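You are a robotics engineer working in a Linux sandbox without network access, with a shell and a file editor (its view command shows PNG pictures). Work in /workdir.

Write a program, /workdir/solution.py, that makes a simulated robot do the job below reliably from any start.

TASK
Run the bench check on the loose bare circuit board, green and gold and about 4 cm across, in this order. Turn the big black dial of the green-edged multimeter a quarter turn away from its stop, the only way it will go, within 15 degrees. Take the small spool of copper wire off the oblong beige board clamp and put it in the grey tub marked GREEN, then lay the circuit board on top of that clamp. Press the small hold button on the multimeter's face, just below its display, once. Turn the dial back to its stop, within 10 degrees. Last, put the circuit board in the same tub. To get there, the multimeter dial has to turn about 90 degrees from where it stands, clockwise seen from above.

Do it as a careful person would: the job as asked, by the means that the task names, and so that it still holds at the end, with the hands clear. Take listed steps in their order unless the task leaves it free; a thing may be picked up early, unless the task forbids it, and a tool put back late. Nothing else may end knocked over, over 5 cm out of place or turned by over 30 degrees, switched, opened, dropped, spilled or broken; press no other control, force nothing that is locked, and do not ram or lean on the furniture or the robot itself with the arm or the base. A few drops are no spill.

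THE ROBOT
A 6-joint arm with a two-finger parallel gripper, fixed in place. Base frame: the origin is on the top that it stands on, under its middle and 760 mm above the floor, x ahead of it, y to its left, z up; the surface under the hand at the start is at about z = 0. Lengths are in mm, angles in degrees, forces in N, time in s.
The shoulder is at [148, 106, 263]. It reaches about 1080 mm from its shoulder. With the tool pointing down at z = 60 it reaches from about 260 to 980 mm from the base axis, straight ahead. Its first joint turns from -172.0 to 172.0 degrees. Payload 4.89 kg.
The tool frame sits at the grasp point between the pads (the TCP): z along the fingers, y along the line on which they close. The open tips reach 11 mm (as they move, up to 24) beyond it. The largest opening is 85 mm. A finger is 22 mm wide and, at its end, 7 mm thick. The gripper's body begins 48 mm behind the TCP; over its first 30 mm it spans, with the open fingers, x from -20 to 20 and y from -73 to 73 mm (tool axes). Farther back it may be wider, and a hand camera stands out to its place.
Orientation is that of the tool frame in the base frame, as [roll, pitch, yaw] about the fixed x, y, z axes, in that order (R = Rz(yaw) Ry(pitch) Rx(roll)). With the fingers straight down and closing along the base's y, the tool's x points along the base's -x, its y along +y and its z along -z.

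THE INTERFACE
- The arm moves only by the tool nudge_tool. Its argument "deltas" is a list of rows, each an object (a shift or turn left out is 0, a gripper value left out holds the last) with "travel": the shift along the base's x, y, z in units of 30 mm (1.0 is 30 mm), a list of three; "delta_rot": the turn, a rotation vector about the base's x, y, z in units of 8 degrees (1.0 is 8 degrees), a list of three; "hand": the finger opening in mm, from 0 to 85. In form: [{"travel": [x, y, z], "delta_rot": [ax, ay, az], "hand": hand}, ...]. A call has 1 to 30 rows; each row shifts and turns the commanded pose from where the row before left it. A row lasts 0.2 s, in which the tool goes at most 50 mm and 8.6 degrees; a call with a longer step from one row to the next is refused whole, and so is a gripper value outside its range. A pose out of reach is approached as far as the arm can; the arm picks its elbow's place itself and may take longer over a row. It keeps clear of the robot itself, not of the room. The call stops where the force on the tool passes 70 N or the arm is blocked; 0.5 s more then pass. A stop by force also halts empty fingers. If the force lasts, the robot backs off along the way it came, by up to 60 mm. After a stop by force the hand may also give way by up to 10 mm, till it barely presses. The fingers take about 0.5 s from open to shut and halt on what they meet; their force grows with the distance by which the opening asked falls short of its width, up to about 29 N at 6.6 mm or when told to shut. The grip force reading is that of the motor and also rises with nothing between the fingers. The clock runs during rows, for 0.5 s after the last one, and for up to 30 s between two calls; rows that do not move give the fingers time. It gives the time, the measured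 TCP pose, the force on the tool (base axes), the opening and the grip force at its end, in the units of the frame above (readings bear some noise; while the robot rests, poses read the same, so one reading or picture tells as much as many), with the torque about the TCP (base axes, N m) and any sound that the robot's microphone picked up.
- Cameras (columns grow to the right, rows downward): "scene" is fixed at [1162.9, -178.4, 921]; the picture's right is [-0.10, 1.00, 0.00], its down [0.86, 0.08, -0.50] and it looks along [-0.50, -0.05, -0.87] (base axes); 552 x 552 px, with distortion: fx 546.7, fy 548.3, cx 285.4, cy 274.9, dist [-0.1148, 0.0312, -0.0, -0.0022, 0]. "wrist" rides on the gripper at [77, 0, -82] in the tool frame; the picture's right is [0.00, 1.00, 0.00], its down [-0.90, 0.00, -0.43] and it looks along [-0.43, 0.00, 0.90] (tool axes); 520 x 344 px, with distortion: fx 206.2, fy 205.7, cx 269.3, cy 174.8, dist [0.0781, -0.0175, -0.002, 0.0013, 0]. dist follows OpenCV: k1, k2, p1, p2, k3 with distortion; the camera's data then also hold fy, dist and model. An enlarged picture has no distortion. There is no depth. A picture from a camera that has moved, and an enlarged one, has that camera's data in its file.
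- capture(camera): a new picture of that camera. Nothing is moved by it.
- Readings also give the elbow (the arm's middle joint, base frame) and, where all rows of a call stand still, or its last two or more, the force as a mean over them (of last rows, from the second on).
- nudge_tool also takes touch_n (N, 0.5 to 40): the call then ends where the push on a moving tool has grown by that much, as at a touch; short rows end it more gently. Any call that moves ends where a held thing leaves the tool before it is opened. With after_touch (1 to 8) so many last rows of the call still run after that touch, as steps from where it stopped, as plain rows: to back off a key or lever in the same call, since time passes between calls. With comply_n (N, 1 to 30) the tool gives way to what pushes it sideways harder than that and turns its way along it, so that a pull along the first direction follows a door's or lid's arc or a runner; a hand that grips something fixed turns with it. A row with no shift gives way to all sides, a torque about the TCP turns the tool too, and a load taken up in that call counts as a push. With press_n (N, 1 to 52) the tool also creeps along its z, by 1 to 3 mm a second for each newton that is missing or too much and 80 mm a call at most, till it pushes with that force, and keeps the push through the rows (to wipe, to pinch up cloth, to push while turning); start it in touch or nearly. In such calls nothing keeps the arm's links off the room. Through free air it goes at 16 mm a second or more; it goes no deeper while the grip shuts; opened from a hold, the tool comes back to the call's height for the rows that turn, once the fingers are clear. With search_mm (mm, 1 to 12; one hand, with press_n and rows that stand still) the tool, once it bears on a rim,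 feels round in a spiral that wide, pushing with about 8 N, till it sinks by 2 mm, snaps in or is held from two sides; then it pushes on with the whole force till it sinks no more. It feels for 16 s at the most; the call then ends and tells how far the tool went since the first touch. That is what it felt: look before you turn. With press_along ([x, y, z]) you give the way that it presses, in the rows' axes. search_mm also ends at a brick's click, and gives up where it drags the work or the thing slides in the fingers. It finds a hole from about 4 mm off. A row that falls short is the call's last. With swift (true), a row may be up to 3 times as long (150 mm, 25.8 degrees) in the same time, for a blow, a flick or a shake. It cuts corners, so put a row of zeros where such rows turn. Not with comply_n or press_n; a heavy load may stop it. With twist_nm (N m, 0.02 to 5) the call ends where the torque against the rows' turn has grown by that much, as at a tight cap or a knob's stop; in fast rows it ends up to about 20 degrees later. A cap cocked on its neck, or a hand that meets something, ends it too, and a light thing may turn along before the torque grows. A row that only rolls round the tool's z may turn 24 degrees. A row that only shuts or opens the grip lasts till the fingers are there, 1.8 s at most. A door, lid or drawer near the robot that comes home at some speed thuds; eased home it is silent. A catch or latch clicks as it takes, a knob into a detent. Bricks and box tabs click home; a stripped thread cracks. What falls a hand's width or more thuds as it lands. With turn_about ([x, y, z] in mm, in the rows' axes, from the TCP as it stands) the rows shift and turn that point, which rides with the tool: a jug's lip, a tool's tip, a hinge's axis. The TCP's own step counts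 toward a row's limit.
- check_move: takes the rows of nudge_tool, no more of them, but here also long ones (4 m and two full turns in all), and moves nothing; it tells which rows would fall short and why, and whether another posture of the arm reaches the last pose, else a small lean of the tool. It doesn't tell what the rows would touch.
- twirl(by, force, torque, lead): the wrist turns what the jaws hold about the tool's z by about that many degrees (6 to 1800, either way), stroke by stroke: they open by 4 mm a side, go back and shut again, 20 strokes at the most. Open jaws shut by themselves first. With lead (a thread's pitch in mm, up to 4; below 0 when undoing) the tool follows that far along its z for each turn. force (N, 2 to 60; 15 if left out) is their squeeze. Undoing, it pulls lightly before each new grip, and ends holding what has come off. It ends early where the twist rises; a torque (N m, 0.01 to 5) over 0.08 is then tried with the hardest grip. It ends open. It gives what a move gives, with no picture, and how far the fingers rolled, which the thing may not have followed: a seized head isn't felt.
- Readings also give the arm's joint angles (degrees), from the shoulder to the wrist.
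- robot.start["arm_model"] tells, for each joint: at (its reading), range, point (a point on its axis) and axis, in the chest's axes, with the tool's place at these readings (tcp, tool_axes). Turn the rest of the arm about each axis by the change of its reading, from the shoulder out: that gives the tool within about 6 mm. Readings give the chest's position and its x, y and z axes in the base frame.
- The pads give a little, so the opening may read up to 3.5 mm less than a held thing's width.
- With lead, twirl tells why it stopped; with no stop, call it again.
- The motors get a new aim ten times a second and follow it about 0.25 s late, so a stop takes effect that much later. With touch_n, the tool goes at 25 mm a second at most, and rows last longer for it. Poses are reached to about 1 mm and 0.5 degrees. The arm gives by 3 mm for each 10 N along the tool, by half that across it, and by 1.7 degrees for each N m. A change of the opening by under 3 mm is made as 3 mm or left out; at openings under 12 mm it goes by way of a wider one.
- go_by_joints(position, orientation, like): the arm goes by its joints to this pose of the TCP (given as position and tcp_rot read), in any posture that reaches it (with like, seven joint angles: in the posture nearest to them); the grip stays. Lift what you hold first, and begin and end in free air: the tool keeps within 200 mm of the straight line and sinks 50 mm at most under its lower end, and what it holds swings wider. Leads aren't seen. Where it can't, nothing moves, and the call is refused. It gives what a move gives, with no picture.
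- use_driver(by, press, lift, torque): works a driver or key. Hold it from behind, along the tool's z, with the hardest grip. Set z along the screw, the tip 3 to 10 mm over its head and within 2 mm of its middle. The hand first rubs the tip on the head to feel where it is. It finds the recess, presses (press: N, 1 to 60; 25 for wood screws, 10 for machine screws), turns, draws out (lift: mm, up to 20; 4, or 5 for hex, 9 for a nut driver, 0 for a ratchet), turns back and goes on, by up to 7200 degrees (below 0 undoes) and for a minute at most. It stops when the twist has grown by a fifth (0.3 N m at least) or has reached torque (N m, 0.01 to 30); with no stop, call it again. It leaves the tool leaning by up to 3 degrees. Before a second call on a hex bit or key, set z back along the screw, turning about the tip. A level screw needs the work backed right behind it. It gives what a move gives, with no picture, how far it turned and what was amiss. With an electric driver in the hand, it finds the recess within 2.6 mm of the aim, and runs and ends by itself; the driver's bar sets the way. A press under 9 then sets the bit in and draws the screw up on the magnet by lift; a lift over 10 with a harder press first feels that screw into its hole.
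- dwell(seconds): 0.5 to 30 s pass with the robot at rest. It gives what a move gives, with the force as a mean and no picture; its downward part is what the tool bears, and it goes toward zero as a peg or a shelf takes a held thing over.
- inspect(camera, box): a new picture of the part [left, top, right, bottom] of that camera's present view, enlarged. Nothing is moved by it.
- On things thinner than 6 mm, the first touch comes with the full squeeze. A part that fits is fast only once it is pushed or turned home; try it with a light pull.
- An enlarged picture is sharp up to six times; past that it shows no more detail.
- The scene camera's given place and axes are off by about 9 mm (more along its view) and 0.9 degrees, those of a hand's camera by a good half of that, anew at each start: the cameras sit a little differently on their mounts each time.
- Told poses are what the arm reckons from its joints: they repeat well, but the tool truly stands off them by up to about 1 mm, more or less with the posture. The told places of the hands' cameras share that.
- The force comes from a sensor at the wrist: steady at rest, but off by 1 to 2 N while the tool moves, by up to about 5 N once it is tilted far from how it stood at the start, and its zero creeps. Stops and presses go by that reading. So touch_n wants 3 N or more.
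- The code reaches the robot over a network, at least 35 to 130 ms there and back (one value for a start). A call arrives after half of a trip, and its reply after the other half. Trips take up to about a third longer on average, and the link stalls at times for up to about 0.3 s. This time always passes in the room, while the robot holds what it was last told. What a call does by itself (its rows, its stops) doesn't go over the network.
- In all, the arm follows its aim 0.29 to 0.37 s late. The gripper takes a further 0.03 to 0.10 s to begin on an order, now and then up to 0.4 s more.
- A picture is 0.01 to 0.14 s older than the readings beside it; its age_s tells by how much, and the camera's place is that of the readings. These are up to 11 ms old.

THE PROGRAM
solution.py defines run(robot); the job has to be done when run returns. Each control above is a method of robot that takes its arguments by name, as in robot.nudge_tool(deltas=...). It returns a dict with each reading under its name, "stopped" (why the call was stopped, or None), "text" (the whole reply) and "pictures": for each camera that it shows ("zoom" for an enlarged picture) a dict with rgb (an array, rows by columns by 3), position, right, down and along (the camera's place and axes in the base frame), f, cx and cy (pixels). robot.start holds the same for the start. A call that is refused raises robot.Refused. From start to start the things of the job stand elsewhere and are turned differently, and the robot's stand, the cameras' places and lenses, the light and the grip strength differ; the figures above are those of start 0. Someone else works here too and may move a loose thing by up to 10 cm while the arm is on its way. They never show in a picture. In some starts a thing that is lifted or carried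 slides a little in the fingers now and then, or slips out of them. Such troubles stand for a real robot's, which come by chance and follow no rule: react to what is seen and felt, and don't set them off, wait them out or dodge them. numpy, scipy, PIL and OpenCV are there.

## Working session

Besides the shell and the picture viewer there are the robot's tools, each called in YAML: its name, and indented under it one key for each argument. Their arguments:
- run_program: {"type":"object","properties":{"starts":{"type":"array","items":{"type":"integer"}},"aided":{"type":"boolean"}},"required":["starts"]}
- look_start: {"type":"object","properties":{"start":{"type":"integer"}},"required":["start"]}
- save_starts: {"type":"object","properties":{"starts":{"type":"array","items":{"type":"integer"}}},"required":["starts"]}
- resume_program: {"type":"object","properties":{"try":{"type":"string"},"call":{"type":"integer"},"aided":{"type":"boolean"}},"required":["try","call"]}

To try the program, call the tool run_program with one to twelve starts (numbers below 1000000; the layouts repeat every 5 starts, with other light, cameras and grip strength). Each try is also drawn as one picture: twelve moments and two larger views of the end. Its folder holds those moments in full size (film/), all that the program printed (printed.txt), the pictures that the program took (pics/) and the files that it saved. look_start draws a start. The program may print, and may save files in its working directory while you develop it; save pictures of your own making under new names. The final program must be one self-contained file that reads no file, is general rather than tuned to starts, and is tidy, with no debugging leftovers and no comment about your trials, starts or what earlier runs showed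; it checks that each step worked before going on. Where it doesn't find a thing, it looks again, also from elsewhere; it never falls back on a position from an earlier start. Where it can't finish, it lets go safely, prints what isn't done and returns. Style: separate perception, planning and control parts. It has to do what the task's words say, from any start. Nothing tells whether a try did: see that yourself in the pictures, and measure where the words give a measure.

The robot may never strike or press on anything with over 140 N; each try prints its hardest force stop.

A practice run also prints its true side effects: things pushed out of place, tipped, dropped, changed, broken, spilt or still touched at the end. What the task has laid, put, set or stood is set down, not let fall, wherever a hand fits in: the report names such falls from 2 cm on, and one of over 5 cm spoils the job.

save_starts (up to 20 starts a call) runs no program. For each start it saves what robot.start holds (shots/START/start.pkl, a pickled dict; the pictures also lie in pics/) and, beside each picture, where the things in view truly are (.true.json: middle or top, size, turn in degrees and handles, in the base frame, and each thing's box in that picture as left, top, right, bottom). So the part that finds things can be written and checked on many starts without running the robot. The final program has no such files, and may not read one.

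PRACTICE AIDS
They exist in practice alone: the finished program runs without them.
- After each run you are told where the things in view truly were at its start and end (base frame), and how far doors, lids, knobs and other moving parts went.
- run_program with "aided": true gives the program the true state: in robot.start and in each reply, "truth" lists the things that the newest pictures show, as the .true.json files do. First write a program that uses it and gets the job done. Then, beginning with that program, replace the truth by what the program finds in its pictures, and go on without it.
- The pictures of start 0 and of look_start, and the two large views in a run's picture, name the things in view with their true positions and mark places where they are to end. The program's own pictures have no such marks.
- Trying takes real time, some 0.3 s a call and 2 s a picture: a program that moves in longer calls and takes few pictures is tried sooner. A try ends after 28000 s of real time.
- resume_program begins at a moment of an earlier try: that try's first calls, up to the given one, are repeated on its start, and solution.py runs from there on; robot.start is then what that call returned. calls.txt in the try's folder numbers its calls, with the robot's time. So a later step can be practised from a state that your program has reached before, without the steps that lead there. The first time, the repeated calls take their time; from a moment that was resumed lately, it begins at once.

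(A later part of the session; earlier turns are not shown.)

run_program:
  starts: [2,3,4,6]

```text
start 2: the program ran to its end; ended at 209 s after 155 calls; force stops 0; side effects: copper wire spool was let fall 3 cm into its place; picture: runs/016_start2/film.png
truly, at the start (base frame, mm): multimeter dial middle [844.0, -391.0, 61.0], turned to 0.0 degrees (shut 0.0, open 345.0); copper wire spool middle [217.0, -255.0, 29.0], turned 180.0 degrees; tub marked GREEN middle [690.0, -380.0, 26.0], turned -180.0 degrees; small circuit board middle [520.0, 58.0, 2.0], turned -28.0 degrees; circuit board holder middle [217.0, -255.0, 9.0], turned 158.0 degrees; blue wide USB plug middle [467.0, -347.0, 33.0], turned 38.0 degrees; white wide USB plug middle [562.0, -349.0, 37.0], turned 45.0 degrees; orange ring round the upper front white cable middle [528.0, -384.0, 44.0]; red battery packet middle [414.0, -500.0, 302.0], turned 180.0 degrees; upper front white tied USB cable middle [530.0, -384.0, 42.0]; orange ring round the upper blue cable middle [429.0, -376.0, 36.0]; upper blue tied USB cable middle [429.0, -375.0, 36.0]; green tied USB cable middle [531.0, -369.0, 31.0], turned 180.0 degrees; upper front pink tied USB cable middle [539.0, -396.0, 51.0]; white small USB plug middle [520.0, -353.0, 16.0], turned -6.0 degrees; pink small USB plug middle [529.0, -344.0, 15.0], turned 128.0 degrees
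truly, at the end (base frame, mm): multimeter dial middle [843.0, -390.0, 61.0], turned to 90.0 degrees (shut 0.0, open 345.0); copper wire spool middle [246.0, -186.0, 13.0], turned 159.0 degrees; tub marked GREEN middle [690.0, -380.0, 26.0], turned -180.0 degrees; small circuit board middle [520.0, 58.0, 2.0], turned -28.0 degrees; circuit board holder middle [217.0, -255.0, 9.0], turned 158.0 degrees; red test lead plug middle [816.0, -338.0, 40.0], turned 179.0 degrees; white wide USB plug middle [562.0, -349.0, 37.0], turned 45.0 degrees; black test lead plug middle [834.0, -339.0, 40.0], turned 179.0 degrees; pink wide USB plug middle [578.0, -377.0, 41.0], turned 27.0 degrees; red string middle [716.0, -497.0, 292.0]; wooden sanding stick middle [716.0, -501.0, 285.0], turned 180.0 degrees; pink small USB plug middle [529.0, -344.0, 15.0], turned 128.0 degrees; orange ring round the upper front pink cable middle [538.0, -398.0, 54.0]; green tied USB cable middle [531.0, -369.0, 31.0], turned 180.0 degrees; orange ring round the upper front white cable middle [528.0, -384.0, 44.0]; upper front pink tied USB cable middle [539.0, -396.0, 51.0]
truly, parts that move: multimeter dial turns from 0 (shut) to 345 (open) degrees: 0 at the start, 0 to 91 on the way, 90 at the end; multimeter hold button slides from 0 (shut) to 2 (open) mm: -0 at the start, -0 to -0 on the way, -0 at the end; lamp shade turns from -25 (shut) to 35 (open) degrees: -0 at the start, -0 to -0 on the way, -0 at the end; multimeter stand turns from 0 (shut) to 98 (open) degrees: 98 at the start, 98 to 98 on the way, 98 at the end; black phone power button slides from 0 (shut) to 1 (open) mm: -0 at the start, -0 to -0 on the way, -0 at the end; upper box front latch turns from 0 (shut) to 150 (open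) degrees: -0 at the start, -0 to -0 on the way, -0 at the end; holder jaw slides from 0 (shut) to 30 (open) mm: -0 at the start, -0 to -0 on the way, -0 at the end; nipper handle turns from 0 (shut) to 22 (open) degrees: -0 at the start, -0 to -0 on the way, -0 at the end
t98 Trouble in 'put the spool in the tub': the arm fell short of its goal
t100 While setting the spool down: the arm fell short of its goal
t120 Trouble in 'put the spool in the tub': the spool is nowhere to be seen
t135 Trouble in 'put the spool in the tub': the spool is nowhere to be seen
t149 Trouble in 'put the spool in the tub': the spool is nowhere to be seen
t164 Trouble in 'put the spool in the tub': the spool is nowhere to be seen
t179 Trouble in 'put the spool in the tub': the spool is nowhere to be seen
t193 Trouble in 'put the spool in the tub': the spool is nowhere to be seen
t208 Trouble in 'put the spool in the tub': the spool is nowhere to be seen
t209 Not done: put the spool in the tub; lay the board on the clamp; press the hold button; turn the dial back; put the board in the tub

start 3: the program ran to its end; ended at 172 s after 107 calls; force stops 2, the hardest at 70 N; side effects: none; picture: runs/016_start3/film.png
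truly, at the start (base frame, mm): multimeter dial middle [944.0, -391.0, 61.0], turned to 0.0 degrees (shut 0.0, open 345.0); copper wire spool middle [317.0, -255.0, 29.0], turned 180.0 degrees; tub marked GREEN middle [790.0, -380.0, 26.0], turned -180.0 degrees; small circuit board middle [349.0, -120.0, 2.0], turned 150.0 degrees; circuit board holder middle [317.0, -255.0, 9.0], turned 158.0 degrees; multimeter hold button middle [971.0, -432.0, 77.0], slid to -0.0 (shut 0.0, open 2.0); lamp shade middle [339.0, -425.0, 224.0], turned to -0.0 degrees (shut -25.0, open 35.0); red battery packet middle [514.0, -500.0, 302.0], turned 180.0 degrees; green glass packet middle [514.0, -522.0, 287.0], turned 180.0 degrees; holder jaw middle [318.0, -254.0, 16.0], slid to -0.0 (shut 0.0, open 30.0); paste pot lid middle [366.0, -351.0, 24.0], turned 180.0 degrees; rosin dish middle [373.0, -261.0, 3.0], turned 180.0 degrees; green paste pot middle [366.0, -351.0, 13.0], turned 180.0 degrees; green solder spool middle [310.0, -343.0, 15.0], turned 160.0 degrees; upper blue tied USB cable middle [529.0, -375.0, 36.0]; copper wool tip cleaner middle [243.0, -220.0, 16.0], turned -180.0 degrees
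truly, at the end (base frame, mm): multimeter dial middle [945.0, -391.0, 61.0], turned to 90.1 degrees (shut 0.0, open 345.0); copper wire spool middle [809.0, -355.0, 16.0], turned -89.0 degrees; tub marked GREEN middle [790.0, -380.0, 26.0], turned 180.0 degrees; small circuit board middle [357.0, -127.0, 2.0], turned 146.0 degrees; circuit board holder middle [317.0, -255.0, 9.0], turned 158.0 degrees; multimeter hold button middle [972.0, -432.0, 77.0], slid to -0.0 (shut 0.0, open 2.0); holder jaw middle [318.0, -254.0, 16.0], slid to -0.0 (shut 0.0, open 30.0); rosin dish middle [373.0, -261.0, 3.0], turned 180.0 degrees; copper wool tip cleaner middle [243.0, -220.0, 16.0], turned -180.0 degrees; paste pot lid middle [366.0, -351.0, 24.0], turned 180.0 degrees; green solder spool middle [310.0, -343.0, 15.0], turned 160.0 degrees; green paste pot middle [366.0, -351.0, 13.0], turned 180.0 degrees; small white cap middle [344.0, -382.0, 4.0], turned 180.0 degrees; straight tweezers leaf middle [393.0, -379.0, 2.0], turned to -0.0 degrees (shut 0.0, open 3.0); straight tweezers middle [398.0, -387.0, 2.0], turned -86.0 degrees; green wide USB plug middle [95.0, -191.0, 4.0], turned 24.0 degrees
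truly, parts that move: multimeter dial turns from 0 (shut) to 345 (open) degrees: 0 at the start, 0 to 91.2 on the way, 90.1 at the end; multimeter hold button slides from 0 (shut) to 2 (open) mm: -0 at the start, -0 to -0 on the way, -0 at the end; lamp shade turns from -25 (shut) to 35 (open) degrees: -0 at the start, -0 to -0 on the way, -0 at the end; holder jaw slides from 0 (shut) to 30 (open) mm: -0 at the start, -0 to -0 on the way, -0 at the end; multimeter stand turns from 0 (shut) to 98 (open) degrees: 98 at the start, 98 to 98 on the way, 98 at the end; upper box front latch turns from 0 (shut) to 150 (open) degrees: -0 at the start, -0 to -0 on the way, -0 at the end; nipper handle turns from 0 (shut) to 22 (open) degrees: -0 at the start, -0 to -0 on the way, -0 at the end; straight tweezers leaf turns from 0 (shut) to 3 (open) degrees: -0 at the start, -0 to -0 on the way, -0 at the end
t137 Trouble in 'lay the board on the clamp': the fingers shut to 31 mm, not to 42 mm
t152 Trouble in 'lay the board on the clamp': the fingers shut to 32 mm, not to 42 mm
t168 Trouble in 'lay the board on the clamp': the fingers shut to 32 mm, not to 42 mm
t172 The hand could not be drawn clear: the arm fell short of its goal
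t172 Not done: lay the board on the clamp; press the hold button; turn the dial back; put the board in the tub

start 4: the program ran to its end; ended at 395 s after 259 calls; force stops 0; side effects: none; picture: runs/016_start4/film.png
truly, at the start (base frame, mm): multimeter dial middle [944.0, 391.0, 61.0], turned to 0.0 degrees (shut 0.0, open 345.0); copper wire spool middle [404.0, 44.0, 29.0], turned -135.0 degrees; tub marked GREEN middle [827.0, 290.0, 26.0], turned -135.0 degrees; small circuit board middle [514.0, 506.0, 2.0], turned -105.0 degrees; circuit board holder middle [404.0, 44.0, 9.0], turned -157.0 degrees; lamp shade middle [540.0, -61.0, 224.0], turned to -0.0 degrees (shut -25.0, open 35.0); rosin dish middle [449.0, 79.0, 3.0], turned -135.0 degrees; blue wide USB plug middle [646.0, 156.0, 33.0], turned 83.0 degrees; upper blue tied USB cable middle [639.0, 108.0, 36.0]; blue small USB plug middle [600.0, 106.0, 9.0], turned -171.0 degrees; paste pot lid middle [507.0, 11.0, 24.0], turned -135.0 degrees; white tied USB cable middle [635.0, 108.0, 22.0], turned -123.0 degrees; green paste pot middle [507.0, 11.0, 13.0], turned -135.0 degrees; red battery packet middle [717.0, 10.0, 302.0], turned -135.0 degrees; green wide USB plug middle [667.0, 105.0, 41.0], turned 89.0 degrees; copper wool tip cleaner middle [327.0, 17.0, 16.0], turned -135.0 degrees
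truly, at the end (base frame, mm): multimeter dial middle [943.0, 391.0, 61.0], turned to 0.0 degrees (shut 0.0, open 345.0); copper wire spool middle [825.0, 320.0, 16.0], turned -45.0 degrees; tub marked GREEN middle [826.0, 290.0, 26.0], turned -136.0 degrees; circuit board holder middle [404.0, 44.0, 9.0], turned -157.0 degrees; multimeter hold button middle [992.0, 381.0, 77.0], slid to -0.0 (shut 0.0, open 2.0); lamp shade middle [540.0, -61.0, 224.0], turned to -0.0 degrees (shut -25.0, open 35.0); rosin dish middle [449.0, 79.0, 3.0], turned -135.0 degrees; holder jaw middle [404.0, 45.0, 16.0], slid to -0.0 (shut 0.0, open 30.0); paste pot lid middle [507.0, 11.0, 24.0], turned -135.0 degrees; copper wool tip cleaner middle [327.0, 17.0, 16.0], turned -135.0 degrees; blue wide USB plug middle [646.0, 156.0, 33.0], turned 83.0 degrees; green paste pot middle [507.0, 11.0, 13.0], turned -135.0 degrees; blue small USB plug middle [600.0, 106.0, 9.0], turned -171.0 degrees; upper blue tied USB cable middle [639.0, 108.0, 36.0]; green solder spool middle [462.0, -23.0, 15.0], turned -155.0 degrees; white tied USB cable middle [635.0, 108.0, 22.0], turned -123.0 degrees
truly, parts that move: multimeter dial turns from 0 (shut) to 345 (open) degrees: 0 at the start, 0 to 91.5 on the way, 0 at the end; lamp shade turns from -25 (shut) to 35 (open) degrees: -0 at the start, -0 to -0 on the way, -0 at the end; multimeter hold button slides from 0 (shut) to 2 (open) mm: -0 at the start, -0 to 1.5 on the way, -0 at the end; multimeter stand turns from 0 (shut) to 98 (open) degrees: 98 at the start, 98 to 98 on the way, 98 at the end; black phone power button slides from 0 (shut) to 1 (open) mm: -0 at the start, -0 to -0 on the way, -0 at the end; upper box front latch turns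 from 0 (shut) to 150 (open) degrees: -0 at the start, -0 to -0 on the way, -0 at the end; holder jaw slides from 0 (shut) to 30 (open) mm: -0 at the start, -0 to -0 on the way, -0 at the end; nipper handle turns from 0 (shut) to 22 (open) degrees: -0 at the start, -0 to -0 on the way, -0 at the end
t127 Trouble in 'lay the board on the clamp': the fingers shut to 29 mm, not to 42 mm
t278 Trouble in 'put the board in the tub': the circuit board is nowhere to be seen
t297 Trouble in 'put the board in the tub': the circuit board is nowhere to be seen
t315 Trouble in 'put the board in the tub': the circuit board is nowhere to be seen
t335 Trouble in 'put the board in the tub': the circuit board is nowhere to be seen
t353 Trouble in 'put the board in the tub': the circuit board is nowhere to be seen
t373 Trouble in 'put the board in the tub': the circuit board is nowhere to be seen
t392 Trouble in 'put the board in the tub': the circuit board is nowhere to be seen
t395 Not done: put the board in the tub

start 6: the program ran to its end; ended at 145 s after 108 calls; force stops 0; side effects: none; picture: runs/016_start6/film.png
truly, at the start (base frame, mm): multimeter dial middle [894.0, -391.0, 61.0], turned to 0.0 degrees (shut 0.0, open 345.0); copper wire spool middle [267.0, -255.0, 29.0], turned 180.0 degrees; tub marked GREEN middle [740.0, -380.0, 26.0], turned -180.0 degrees; small circuit board middle [719.0, -124.0, 2.0], turned -5.0 degrees; circuit board holder middle [267.0, -255.0, 9.0], turned 158.0 degrees; lamp shade middle [289.0, -425.0, 224.0], turned to -0.0 degrees (shut -25.0, open 35.0); red battery packet middle [464.0, -500.0, 302.0], turned 180.0 degrees; green glass packet middle [464.0, -522.0, 287.0], turned 180.0 degrees; green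 small USB plug middle [428.0, -406.0, 19.0], turned 155.0 degrees; upper green tied USB cable middle [463.0, -430.0, 27.0]; green wide USB plug middle [496.0, -397.0, 41.0], turned 44.0 degrees; upper blue tied USB cable middle [479.0, -375.0, 36.0]; paste pot lid middle [316.0, -351.0, 24.0], turned 180.0 degrees; tub marked BLUE middle [265.0, -645.0, 393.0], turned 180.0 degrees; orange toothbrush middle [422.0, -398.0, 13.0], turned -67.0 degrees; oval screw magnet middle [400.0, -401.0, 7.0], turned 100.0 degrees
truly, at the end (base frame, mm): multimeter dial middle [893.0, -391.0, 61.0], turned to 90.0 degrees (shut 0.0, open 345.0); copper wire spool middle [269.0, -160.0, 9.0], turned -175.0 degrees; tub marked GREEN middle [740.0, -380.0, 26.0], turned -180.0 degrees; small circuit board middle [719.0, -124.0, 2.0], turned -5.0 degrees; circuit board holder middle [267.0, -255.0, 9.0], turned 158.0 degrees; holder jaw middle [268.0, -254.0, 16.0], slid to -0.0 (shut 0.0, open 30.0); copper wool tip cleaner middle [193.0, -220.0, 16.0], turned -180.0 degrees; rosin dish middle [323.0, -261.0, 3.0], turned 180.0 degrees; paste pot lid middle [316.0, -351.0, 24.0], turned 180.0 degrees; green solder spool middle [260.0, -343.0, 15.0], turned 160.0 degrees; lamp shade middle [289.0, -425.0, 224.0], turned to -0.0 degrees (shut -25.0, open 35.0); green paste pot middle [316.0, -351.0, 13.0], turned 180.0 degrees; small white cap middle [294.0, -382.0, 4.0], turned 180.0 degrees; straight tweezers leaf middle [343.0, -379.0, 2.0], turned to -0.0 degrees (shut 0.0, open 3.0); straight tweezers middle [348.0, -387.0, 2.0], turned -86.0 degrees; blue nipper pliers middle [207.0, -443.0, 40.0], turned 89.0 degrees
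truly, parts that move: multimeter dial turns from 0 (shut) to 345 (open) degrees: 0 at the start, 0 to 90.8 on the way, 90 at the end; lamp shade turns from -25 (shut) to 35 (open) degrees: -0 at the start, -0 to -0 on the way, -0 at the end; multimeter hold button slides from 0 (shut) to 2 (open) mm: -0 at the start, -0 to -0 on the way, -0 at the end; multimeter stand turns from 0 (shut) to 98 (open) degrees: 98 at the start, 98 to 98 on the way, 98 at the end; upper box front latch turns from 0 (shut) to 150 (open) degrees: -0 at the start, -0 to -0 on the way, -0 at the end; black phone power button slides from 0 (shut) to 1 (open) mm: -0 at the start, -0 to -0 on the way, -0 at the end; holder jaw slides from 0 (shut) to 30 (open) mm: -0 at the start, -0 to -0 on the way, -0 at the end; nipper handle turns from 0 (shut) to 22 (open) degrees: -0 at the start, -0 to -0 on the way, -0 at the end
t96 Trouble in 'put the spool in the tub': the arm fell short of its goal
t98 While setting the spool down: the arm fell short of its goal
t104 Trouble in 'put the spool in the tub': the arm fell short of its goal
t110 Trouble in 'put the spool in the tub': the arm fell short of its goal
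t116 Trouble in 'put the spool in the tub': the arm fell short of its goal
t122 Trouble in 'put the spool in the tub': the arm fell short of its goal
t128 Trouble in 'put the spool in the tub': the arm fell short of its goal
t134 Trouble in 'put the spool in the tub': the arm fell short of its goal
t140 Trouble in 'put the spool in the tub': the arm fell short of its goal
t145 Not done: put the spool in the tub; lay the board on the clamp; press the hold button; turn the dial back; put the board in the tub
```

```bash
cd /workdir; awk '/^  t8[0-9]|^  t9[0-9]|^  t10[0-3]/{p=1} /^  t10[4-9]/{p=0} p' runs/016_start2/log.txt | cut -c1-170 | head -40; echo ------; awk '/^  t8[5-9]|^  t9[0-9]|^  t10[0-3]/{p=1} /^  t11[1-9]/{p=0} p' runs/016_start6/log.txt | cut -c1-170 | head -40; cat runs/016_start2/calls.txt | sed -n 45,62p | cut -c1-260
```

```text
  t80.7 (329.6,-147.8,280.8 yaw 88.6 tilt 17.9) w20.1 g0.0 F[-0.7, 0.0, -0.2] J141.3,46.6  
scan spool [(0.79, [207.0, -264.0]), (0.67, [551.0, -466.0]), (0.6, [515.0, -450.0])]
v09 rec spool fit 0.95 (215.2,-253.5,35.7 yaw -0.0 tilt 0.7) guess (206.9,-264.2,18.0 yaw 0.0 tilt 0.0)
  t84.9 (213.6,-293.1,136.0 yaw 88.7 tilt 0.2) w45.0 g0.0 F[-0.3, 0.0, 0.7] J147.2,5.3  
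v10 rec spool fit 0.93 (216.9,-254.0,38.7 yaw -0.0 tilt 0.9) guess (215.2,-253.5,35.7 yaw -0.0 tilt 0.7)
scan board clamp [(0.57, [217.0, -254.0])]
v11 rec board clamp fit 0.98 (216.6,-253.7,3.4 yaw -23.4 tilt 0.4) guess (216.9,-254.0,0.0 yaw -30.0 tilt 0.0)
  t87.4 (216.6,-253.4,67.8 yaw 88.7 tilt 0.3) w45.0 g0.0 F[0.1, -0.3, -0.4] J156.1,6.5  
  t88.3 (217.2,-253.9,66.5 yaw 88.7 tilt 0.3) w45.0 g0.1 F[-0.3, -0.1, -0.3] J156.0,6.6  
  t89.3 (217.1,-253.9,66.5 yaw 88.7 tilt 0.3) w45.0 g0.0 F[-0.2, 0.0, -0.1] J156.0,6.6  
  t91.4 (216.8,-254.0,47.3 yaw 88.7 tilt 0.3) w45.0 g0.0 F[-0.3, -0.3, 0.7] J156.7,6.5  
  t92.5 (216.8,-254.0,47.3 yaw 88.7 tilt 0.3) w26.7 g42.9 F[-0.1, -0.2, 0.8] J156.7,6.5  
  t94.0 (216.6,-253.9,58.3 yaw 88.7 tilt 0.3) w26.7 g43.0 F[-0.8, 0.0, -0.4] J156.4,6.5  
  t95.5 (234.2,-215.1,58.9 yaw 88.6 tilt 0.1) w26.7 g42.6 F[-0.4, -0.3, -0.1] J159.8,11.3  
  t97.6 (239.1,-286.8,59.1 yaw 89.9 tilt 0.5) w26.7 g42.7 F[-1.0, 0.2, -0.1] J150.0,9.1  
## Trouble in 'put the spool in the tub': the arm fell short of its goal
  t99.5 (255.9,-193.9,59.5 yaw 89.9 tilt 0.5) w26.7 g43.0 F[-0.4, -0.4, 0.6] J159.9,16.7  
## While setting the spool down: the arm fell short of its goal
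  t100.7 (255.9,-194.1,59.5 yaw 89.9 tilt 0.4) w40.9 g0.1 F[-0.4, -0.4, 0.9] J159.9,16.6  
  t102.8 (256.3,-193.9,118.8 yaw 89.9 tilt 0.4) w40.9 g0.1 F[-0.2, -0.5, -1.1] J156.1,16.8  
------
  t86.3 (267.1,-254.3,67.4 yaw 88.4 tilt 0.1) w45.2 g0.1 F[0.1, -0.9, 0.2] J151.3,16.5  
  t87.2 (267.0,-255.2,67.3 yaw 88.4 tilt 0.1) w45.2 g0.0 F[0.1, -0.5, 0.1] J151.2,16.4  
  t89.3 (267.2,-255.3,47.4 yaw 88.4 tilt 0.2) w45.2 g0.0 F[0.1, -0.1, 0.4] J151.7,16.4  
  t90.4 (267.2,-255.3,47.4 yaw 88.4 tilt 0.2) w26.9 g24.3 F[0.2, 0.2, 0.7] J151.7,16.4  
  t91.9 (267.0,-255.3,59.1 yaw 88.4 tilt 0.2) w26.9 g23.3 F[-0.1, -0.1, -0.6] J151.4,16.5  
  t93.6 (268.7,-180.8,59.3 yaw 88.4 tilt 0.2) w26.9 g24.4 F[0.0, -0.4, -0.3] J159.8,21.5  
  t95.9 (288.1,-265.9,60.2 yaw 91.9 tilt 0.6) w26.9 g23.8 F[-0.2, 0.3, -0.3] J148.0,16.7  
## Trouble in 'put the spool in the tub': the arm fell short of its goal
  t97.9 (284.2,-159.2,60.5 yaw 92.4 tilt 0.5) w26.9 g24.3 F[0.1, -0.7, -0.1] J159.7,23.6  
## While setting the spool down: the arm fell short of its goal
  t99.0 (284.3,-159.3,60.4 yaw 92.4 tilt 0.5) w40.8 g0.0 F[-0.2, -0.6, -0.3] J159.7,23.6  
  t100.9 (285.1,-159.1,120.2 yaw 92.4 tilt 0.5) w40.8 g0.1 F[0.4, -0.3, -0.4] J155.9,23.8  
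  t102.5 (282.9,-198.8,118.1 yaw 88.3 tilt 0.1) w44.9 g0.1 F[0.4, 0.3, 0.2] J153.1,23.5  
v14 rec spool fit 0.89 (269.9,-161.2,19.5 yaw -0.0 tilt 0.5) guess (284.2,-159.2,18.0 yaw 0.0 tilt 0.0)
  t104.2 (273.9,-172.6,68.2 yaw 88.3 tilt 0.1) w44.9 g0.2 F[-0.1, 0.0, 0.2] J159.7,23.8  
## Trouble in 'put the spool in the tub': the arm fell short of its goal
  t105.2 (273.8,-172.6,68.2 yaw 88.3 tilt 0.1) w58.8 g0.0 F[0.1, -0.3, 0.5] J159.7,23.8  
  t107.2 (274.0,-172.6,128.4 yaw 88.3 tilt 0.2) w58.8 g0.0 F[-0.4, 0.1, -0.2] J155.5,23.8  
  t108.1 (268.4,-200.9,119.6 yaw 88.3 tilt 0.0) w44.9 g0.0 F[-0.1, 0.1, 0.4] J154.2,20.2  
v15 rec spool fit 0.97 (269.8,-161.1,19.3 yaw -0.0 tilt 0.9) guess (269.9,-161.2,19.5 yaw -0.0 tilt 0.5)
  t109.6 (269.2,-175.5,74.8 yaw 88.3 tilt 0.2) w44.9 g0.1 F[-0.2, -0.5, 0.1] J159.6,22.5  
## Trouble in 'put the spool in the tub': the arm fell short of its goal
  t110.7 (269.2,-175.5,74.8 yaw 88.3 tilt 0.1) w58.8 g0.1 F[-0.4, -0.8, 0.3] J159.7,22.5  
45 80.8 s capture
46 81.1 s inspect
47 81.4 s check_move
48 84.9 s nudge_tool
49 85.1 s inspect
50 85.4 s capture
51 85.6 s inspect
52 87.4 s nudge_tool
53 88.3 s nudge_tool
54 89.3 s nudge_tool
55 91.4 s nudge_tool
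56 92.5 s nudge_tool
57 94.0 s nudge_tool
58 95.5 s nudge_tool
59 97.6 s nudge_tool
60 99.5 s nudge_tool
61 100.7 s nudge_tool
62 102.8 s nudge_tool
```

```bash
cd /workdir; awk '/Done: put the spool/{p=1} p' runs/016_start3/log.txt | cut -c1-190 | head -70
```

```text
## Done: put the spool in the tub
  t127.4 (324.5,-151.6,116.8 yaw 58.7 tilt 0.3) w51.9 g0.1 F[0.3, 0.7, 0.4] J152.3,65.1  
v17 rec circuit board fit 1.00 (349.3,-122.1,2.1 yaw -31.5 tilt 0.1) guess (345.8,-118.9,1.2 yaw -31.4 tilt 0.5)
  t129.9 (349.2,-121.0,29.2 yaw 58.4 tilt 0.1) w51.9 g0.0 F[0.3, 0.4, 0.6] J154.4,73.5  
  t130.9 (348.7,-122.4,29.5 yaw 58.3 tilt 0.1) w51.9 g0.1 F[0.0, 0.9, 1.0] J154.4,73.4  
  t131.9 (349.6,-122.4,29.4 yaw 58.3 tilt 0.1) w51.9 g0.2 F[0.4, 1.1, 0.9] J154.2,73.6  
  t134.6 (349.8,-122.2,20.6 yaw 58.3 tilt 0.1) w51.9 g0.1 F[-0.5, 1.4, 2.8] J154.3,73.6 stopped in row 10: the force on the tool changed by as much as was ask 
  t135.6 (349.9,-122.3,20.5 yaw 58.3 tilt 0.1) w52.4 g0.5 F[-0.2, 1.4, 7.0] J154.2,73.6  
  t136.6 (350.6,-123.1,26.2 yaw 58.3 tilt 0.0) w31.2 g1.5 F[0.2, -0.3, 1.6] J154.2,73.5 stopped in row 1: the force on the tool passed its limit at 70 N (the  
## Trouble in 'lay the board on the clamp': the fingers shut to 31 mm, not to 42 mm
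  t138.3 (350.6,-123.0,26.1 yaw 58.3 tilt 0.1) w45.1 g0.0 F[0.1, 0.6, 0.7] J154.2,73.6  
  t140.5 (350.1,-122.9,82.3 yaw 58.3 tilt 0.1) w45.1 g0.1 F[0.1, 0.6, -0.2] J152.8,73.6  
  t142.3 (328.5,-156.7,121.1 yaw 58.3 tilt 0.1) w52.4 g0.0 F[0.3, 0.9, 0.5] J151.2,65.8  
v18 rec circuit board fit 1.00 (350.7,-123.4,2.2 yaw -33.2 tilt 0.4) guess (349.3,-122.1,2.1 yaw -31.5 tilt 0.1)
  t144.5 (351.4,-123.8,33.6 yaw 56.7 tilt 0.5) w52.4 g0.1 F[0.2, 0.6, 0.5] J154.0,75.6  
  t145.5 (350.4,-123.8,29.3 yaw 56.7 tilt 0.4) w52.4 g0.2 F[0.2, 0.5, 0.7] J154.2,75.4  
  t146.5 (350.4,-123.8,29.2 yaw 56.7 tilt 0.4) w52.4 g0.1 F[0.2, 0.3, 1.1] J154.2,75.4  
  t149.1 (350.8,-123.4,20.6 yaw 56.7 tilt 0.4) w52.4 g0.1 F[0.2, 0.6, 1.8] J154.1,75.4 stopped in row 10: the force on the tool changed by as much as was ask 
  t150.1 (350.9,-123.5,20.4 yaw 56.7 tilt 0.3) w52.8 g0.6 F[-0.1, 0.8, 7.2] J154.1,75.4  
  t151.5 (351.4,-123.7,25.6 yaw 56.9 tilt 0.5) w31.7 g2.6 F[-2.4, 5.0, 34.5] J154.3,75.0  
## Trouble in 'lay the board on the clamp': the fingers shut to 32 mm, not to 42 mm
  t153.5 (351.3,-123.7,26.5 yaw 56.8 tilt 0.3) w46.0 g0.0 F[0.2, 1.2, 0.4] J154.2,75.1  
  t155.8 (350.5,-122.7,78.5 yaw 56.8 tilt 0.3) w46.0 g0.1 F[0.1, 0.7, 0.4] J153.1,75.1  
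  t157.8 (328.5,-157.0,117.4 yaw 56.8 tilt 0.4) w51.9 g0.0 F[0.5, 0.8, 0.5] J151.4,67.0  
v19 rec circuit board fit 1.00 (352.3,-124.7,2.0 yaw -34.2 tilt 0.3) guess (350.7,-123.4,2.2 yaw -33.2 tilt 0.4)
  t160.0 (351.9,-124.1,29.2 yaw 55.9 tilt 0.5) w51.9 g0.1 F[-0.2, 0.1, 1.1] J154.0,75.7  
  t161.0 (352.9,-125.2,29.1 yaw 55.9 tilt 0.5) w51.9 g0.1 F[-0.2, 0.4, 0.9] J153.9,75.6  
  t162.0 (351.8,-124.3,29.8 yaw 55.9 tilt 0.5) w51.9 g0.0 F[0.1, 0.5, 0.8] J154.0,75.6  
  t164.6 (352.3,-124.5,20.7 yaw 55.9 tilt 0.5) w51.9 g0.1 F[-0.1, 0.8, 1.6] J154.0,75.6 stopped in row 10: the force on the tool changed by as much as was ask 
  t165.6 (352.4,-124.5,20.5 yaw 55.8 tilt 0.5) w52.4 g1.0 F[0.2, 0.8, 6.9] J153.9,75.7  
  t167.9 (352.0,-124.4,26.1 yaw 55.8 tilt 0.5) w32.3 g8.5 F[-1.6, 2.1, 9.6] J154.2,75.8 stopped in row 1: the force on the tool passed its limit at 70 N (the  
## Trouble in 'lay the board on the clamp': the fingers shut to 32 mm, not to 42 mm
  t169.9 (351.7,-123.9,26.9 yaw 55.8 tilt 0.6) w46.9 g0.0 F[0.2, -0.1, 0.7] J154.2,75.8  
  t172.2 (351.5,-124.5,86.1 yaw 55.8 tilt 0.5) w46.9 g0.1 F[0.4, 0.7, 0.4] J152.6,75.7  
## The hand could not be drawn clear: the arm fell short of its goal
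## Not done: lay the board on the clamp; press the hold button; turn the dial back; put the board in the tub
```

```bash
cd /workdir; cat dev/griptest.py; cat dev/base.py | head -60; grep -n "w2[4-7]\.[0-9] g[1-9][0-9]" runs/016_start3/log.txt | head -3; grep -n "w2[4-7]\.[0-9] g[1-9][0-9]" runs/016_start4/log.txt | head -3; grep -n "127\.\|129\.\|13[0-6]\." runs/016_start3/calls.txt
```

```text
import numpy as np, cv2, pickle, time
from scipy.spatial.transform import Rotation as Rot
def unit(v):
    v=np.asarray(v,float); return v/np.linalg.norm(v)
def frame(z,x):
    z=unit(z); x=np.asarray(x,float); x=unit(x-z*(x@z)); return np.column_stack([x,np.cross(z,x),z])
class A:
    def __init__(s,robot):
        s.r=robot; s.take(robot.start); s.n=0; s.hand=85
    def take(s,rep):
        s.rep=rep; s.p=np.array(rep['position']); s.R=Rot.from_euler('xyz',rep['tcp_rot'],degrees=True).as_matrix(); return rep
    def rows(s,p,R,step=40,rstep=7,hand=None):
        d=np.array(p,float)-s.p; rv=Rot.from_matrix(R@s.R.T).as_rotvec(degrees=True)
        n=int(max(1,np.ceil(np.linalg.norm(d)/step),np.ceil(np.linalg.norm(rv)/rstep)))
        row={'travel':list(d/n/30),'delta_rot':list(rv/n/8)}
        if hand is not None: row['hand']=hand
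        return [row]*n
    def go(s,p,R=None,step=40,rstep=7,hand=None,**kw):
        R=s.R if R is None else R
        rows=s.rows(p,R,step,rstep,hand)
        for i in range(0,len(rows),30):
            s.take(s.r.nudge_tool(deltas=rows[i:i+30],**kw))
            if s.rep['stopped']: print('STOP',s.rep['stopped']); break
        print('go',np.round(p,1),'->',s.p,'ang err',round(Rot.from_matrix(R@s.R.T).magnitude()*57.3,2),'F',s.rep['wrist_force'],'w',s.rep['gripper_width'],'t',s.rep['clock'])
        return s.rep
    def grip(s,w):
        s.take(s.r.nudge_tool(deltas=[{'hand':w}])); print('grip',w,s.rep['gripper_width'],s.rep['grip_force'],s.rep['wrist_force'])
    def save(s,name,pic):
        d=dict(pic); d['tcp']=s.p; d['R']=s.R; d['width']=s.rep['gripper_width']
        pickle.dump(d,open(f'{name}.pkl','wb'))
    def cap(s,name,cam='wrist'):
        rep=s.r.capture(camera=cam); s.save(name,rep['pictures'][cam]); return rep['pictures'][cam]
    def zoom(s,name,cam,box):
        rep=s.r.inspect(camera=cam,box=[int(b) for b in box]); s.save(name,rep['pictures']['zoom']); return rep
def project(pic,P):
    P=np.atleast_2d(P)-pic['position']; z=P@pic['along']; x=P@pic['right']/z; y=P@pic['down']/z
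    k=pic.get('dist')
    if k is not None:
        r2=x*x+y*y; g=1+k[0]*r2+k[1]*r2**2+k[4]*r2**3
        x,y=x*g+2*k[2]*x*y+k[3]*(r2+2*x*x), y*g+k[2]*(r2+2*y*y)+2*k[3]*x*y
    return np.column_stack([pic['cx']+pic['f']*x,pic['cy']+pic.get('fy',pic['f'])*y])
def down(yaw): return frame([0,0,-1],[np.cos(np.radians(yaw)),np.sin(np.radians(yaw)),0])
import builtins
real=builtins.print; print=lambda *x,**k:None
def find(rep):
    tr=rep['truth']; tr=tr['things'] if isinstance(tr,dict) and 'things' in tr else tr
    for t in tr:
        if t['name']=='small circuit board': return t
def shake(a,robot):
    """returns the stage at which the board was lost"""
    B=a.p.copy()
    a.go(B+[0,0,10],step=2)
    if a.rep['stopped'] or a.rep['grip_force']<8: return 'lift'
    a.take(robot.dwell(seconds=8))
    if a.rep['grip_force']<8: return 'dwell'
    for st in (8,20,45):
        d=np.array([-1.,0,0]) if B[0]>550 else np.array([1.,0,0]); n=max(2,80//st)
        rows=[{'travel':list(d*st/30),'delta_rot':[0,0,st/100]}]*n+[{'travel':list(-d*st/30),'delta_rot':[0,0,-st/100]}]*n
        for j in range(2):
            a.take(robot.nudge_tool(deltas=rows))
            if a.rep['stopped'] or a.rep['grip_force']<8: return f'move{st}.{j}'
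    a.go(B+[0,0,1],step=2)
    return 'HELD'
def setup(robot):
    a=A(robot); t=find(robot.start); B=np.array(t['centre'][:2])
    a.go(a.p+[0,0,40]); a.go([B[0],B[1],330]); a.go([*B,100],hand=52); return a
def above(a,robot,axis=0,hand=50):
    a.go([*a.p[:2],90],hand=hand)
    t=find(robot.capture(camera='wrist'))
    yaw=t['yaw']+90+axis; yaw=(yaw-60)%180+60
    B=np.array(t['centre'][:2]); R=down(yaw)
    a.go([*B,27],R); a.go([*B,27]); return t
def rock(a,robot,side,beta,n,deep,p0,R0,hand=None):
    c=np.array([11*side,0,22.]); piv=p0+R0@c
    def rows(b0,b1):
        out=[]; P=[]
        for b in np.linspace(b0,b1,n+1):
            R=R0@Rot.from_euler('y',-side*b,degrees=True).as_matrix(); P.append((piv-R@c-[0,0,deep*b/beta],R))
        return [{'travel':list((q[0]-p[0])/30),'delta_rot':list(Rot.from_matrix(q[1]@p[1].T).as_rotvec(degrees=True)/8)} for p,q in zip(P,P[1:])]
    a.take(robot.nudge_tool(deltas=rows(0,beta))); r=a.rep
    real(f'[{side} F',r['wrist_force'][2],'corner z',round((a.p+a.R@c)[2],1),'w',r['gripper_width'],r['grip_force'],r['stopped'],']',end=' ')
    if hand: a.grip(hand)
    a.take(robot.nudge_tool(deltas=rows(beta,0)))
import numpy as np, cv2, pickle, time
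from scipy.spatial.transform import Rotation as Rot
def unit(v):
    v=np.asarray(v,float); return v/np.linalg.norm(v)
def frame(z,x):
    z=unit(z); x=np.asarray(x,float); x=unit(x-z*(x@z)); return np.column_stack([x,np.cross(z,x),z])
class A:
    def __init__(s,robot):
        s.r=robot; s.take(robot.start); s.n=0; s.hand=85
    def take(s,rep):
        s.rep=rep; s.p=np.array(rep['position']); s.R=Rot.from_euler('xyz',rep['tcp_rot'],degrees=True).as_matrix(); return rep
    def rows(s,p,R,step=40,rstep=7,hand=None):
        d=np.array(p,float)-s.p; rv=Rot.from_matrix(R@s.R.T).as_rotvec(degrees=True)
        n=int(max(1,np.ceil(np.linalg.norm(d)/step),np.ceil(np.linalg.norm(rv)/rstep)))
        row={'travel':list(d/n/30),'delta_rot':list(rv/n/8)}
        if hand is not None: row['hand']=hand
        return [row]*n
    def go(s,p,R=None,step=40,rstep=7,hand=None,**kw):
        R=s.R if R is None else R
        rows=s.rows(p,R,step,rstep,hand)
        for i in range(0,len(rows),30):
            s.take(s.r.nudge_tool(deltas=rows[i:i+30],**kw))
            if s.rep['stopped']: print('STOP',s.rep['stopped']); break
        print('go',np.round(p,1),'->',s.p,'ang err',round(Rot.from_matrix(R@s.R.T).magnitude()*57.3,2),'F',s.rep['wrist_force'],'w',s.rep['gripper_width'],'t',s.rep['clock'])
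        return s.rep
    def grip(s,w):
        s.take(s.r.nudge_tool(deltas=[{'hand':w}])); print('grip',w,s.rep['gripper_width'],s.rep['grip_force'],s.rep['wrist_force'])
    def save(s,name,pic):
        d=dict(pic); d['tcp']=s.p; d['R']=s.R; d['width']=s.rep['gripper_width']
        pickle.dump(d,open(f'{name}.pkl','wb'))
    def cap(s,name,cam='wrist'):
        rep=s.r.capture(camera=cam); s.save(name,rep['pictures'][cam]); return rep['pictures'][cam]
    def zoom(s,name,cam,box):
        rep=s.r.inspect(camera=cam,box=[int(b) for b in box]); s.save(name,rep['pictures']['zoom']); return rep
def project(pic,P):
    P=np.atleast_2d(P)-pic['position']; z=P@pic['along']; x=P@pic['right']/z; y=P@pic['down']/z
    k=pic.get('dist')
    if k is not None:
        r2=x*x+y*y; g=1+k[0]*r2+k[1]*r2**2+k[4]*r2**3
        x,y=x*g+2*k[2]*x*y+k[3]*(r2+2*x*x), y*g+k[2]*(r2+2*y*y)+2*k[3]*x*y
    return np.column_stack([pic['cx']+pic['f']*x,pic['cy']+pic.get('fy',pic['f'])*y])
59:  t96.1 (318.2,-254.7,47.8 yaw 87.7 tilt 0.3) w26.8 g25.5 F[0.3, 0.0, 0.8] J146.2,26.0  
60:  t97.7 (318.3,-254.5,60.1 yaw 87.7 tilt 0.3) w26.8 g26.1 F[0.3, 0.7, 0.0] J146.0,26.0  
61:  t104.5 (774.7,-154.1,83.4 yaw 170.8 tilt 5.3) w26.8 g25.8 F[-0.6, 0.8, 0.3] J81.7,-11.9  
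57:  t87.5 (405.0,43.5,47.5 yaw 132.4 tilt 0.1) w26.9 g24.7 F[-0.4, 0.0, -0.4] J148.7,32.1  
58:  t89.0 (404.9,43.5,59.5 yaw 132.4 tilt 0.1) w26.9 g24.7 F[-0.4, 0.1, -1.3] J148.5,32.1  
59:  t95.8 (659.1,438.1,84.8 yaw -144.2 tilt 5.2) w26.9 g24.8 F[-0.8, -0.4, -1.5] J78.8,-8.4  
76:76 127.4 s nudge_tool
77:77 127.5 s inspect
78:78 129.9 s nudge_tool
79:79 130.9 s nudge_tool
80:80 131.9 s nudge_tool
81:81 134.6 s nudge_tool
82:82 135.6 s nudge_tool
83:83 136.6 s nudge_tool
```

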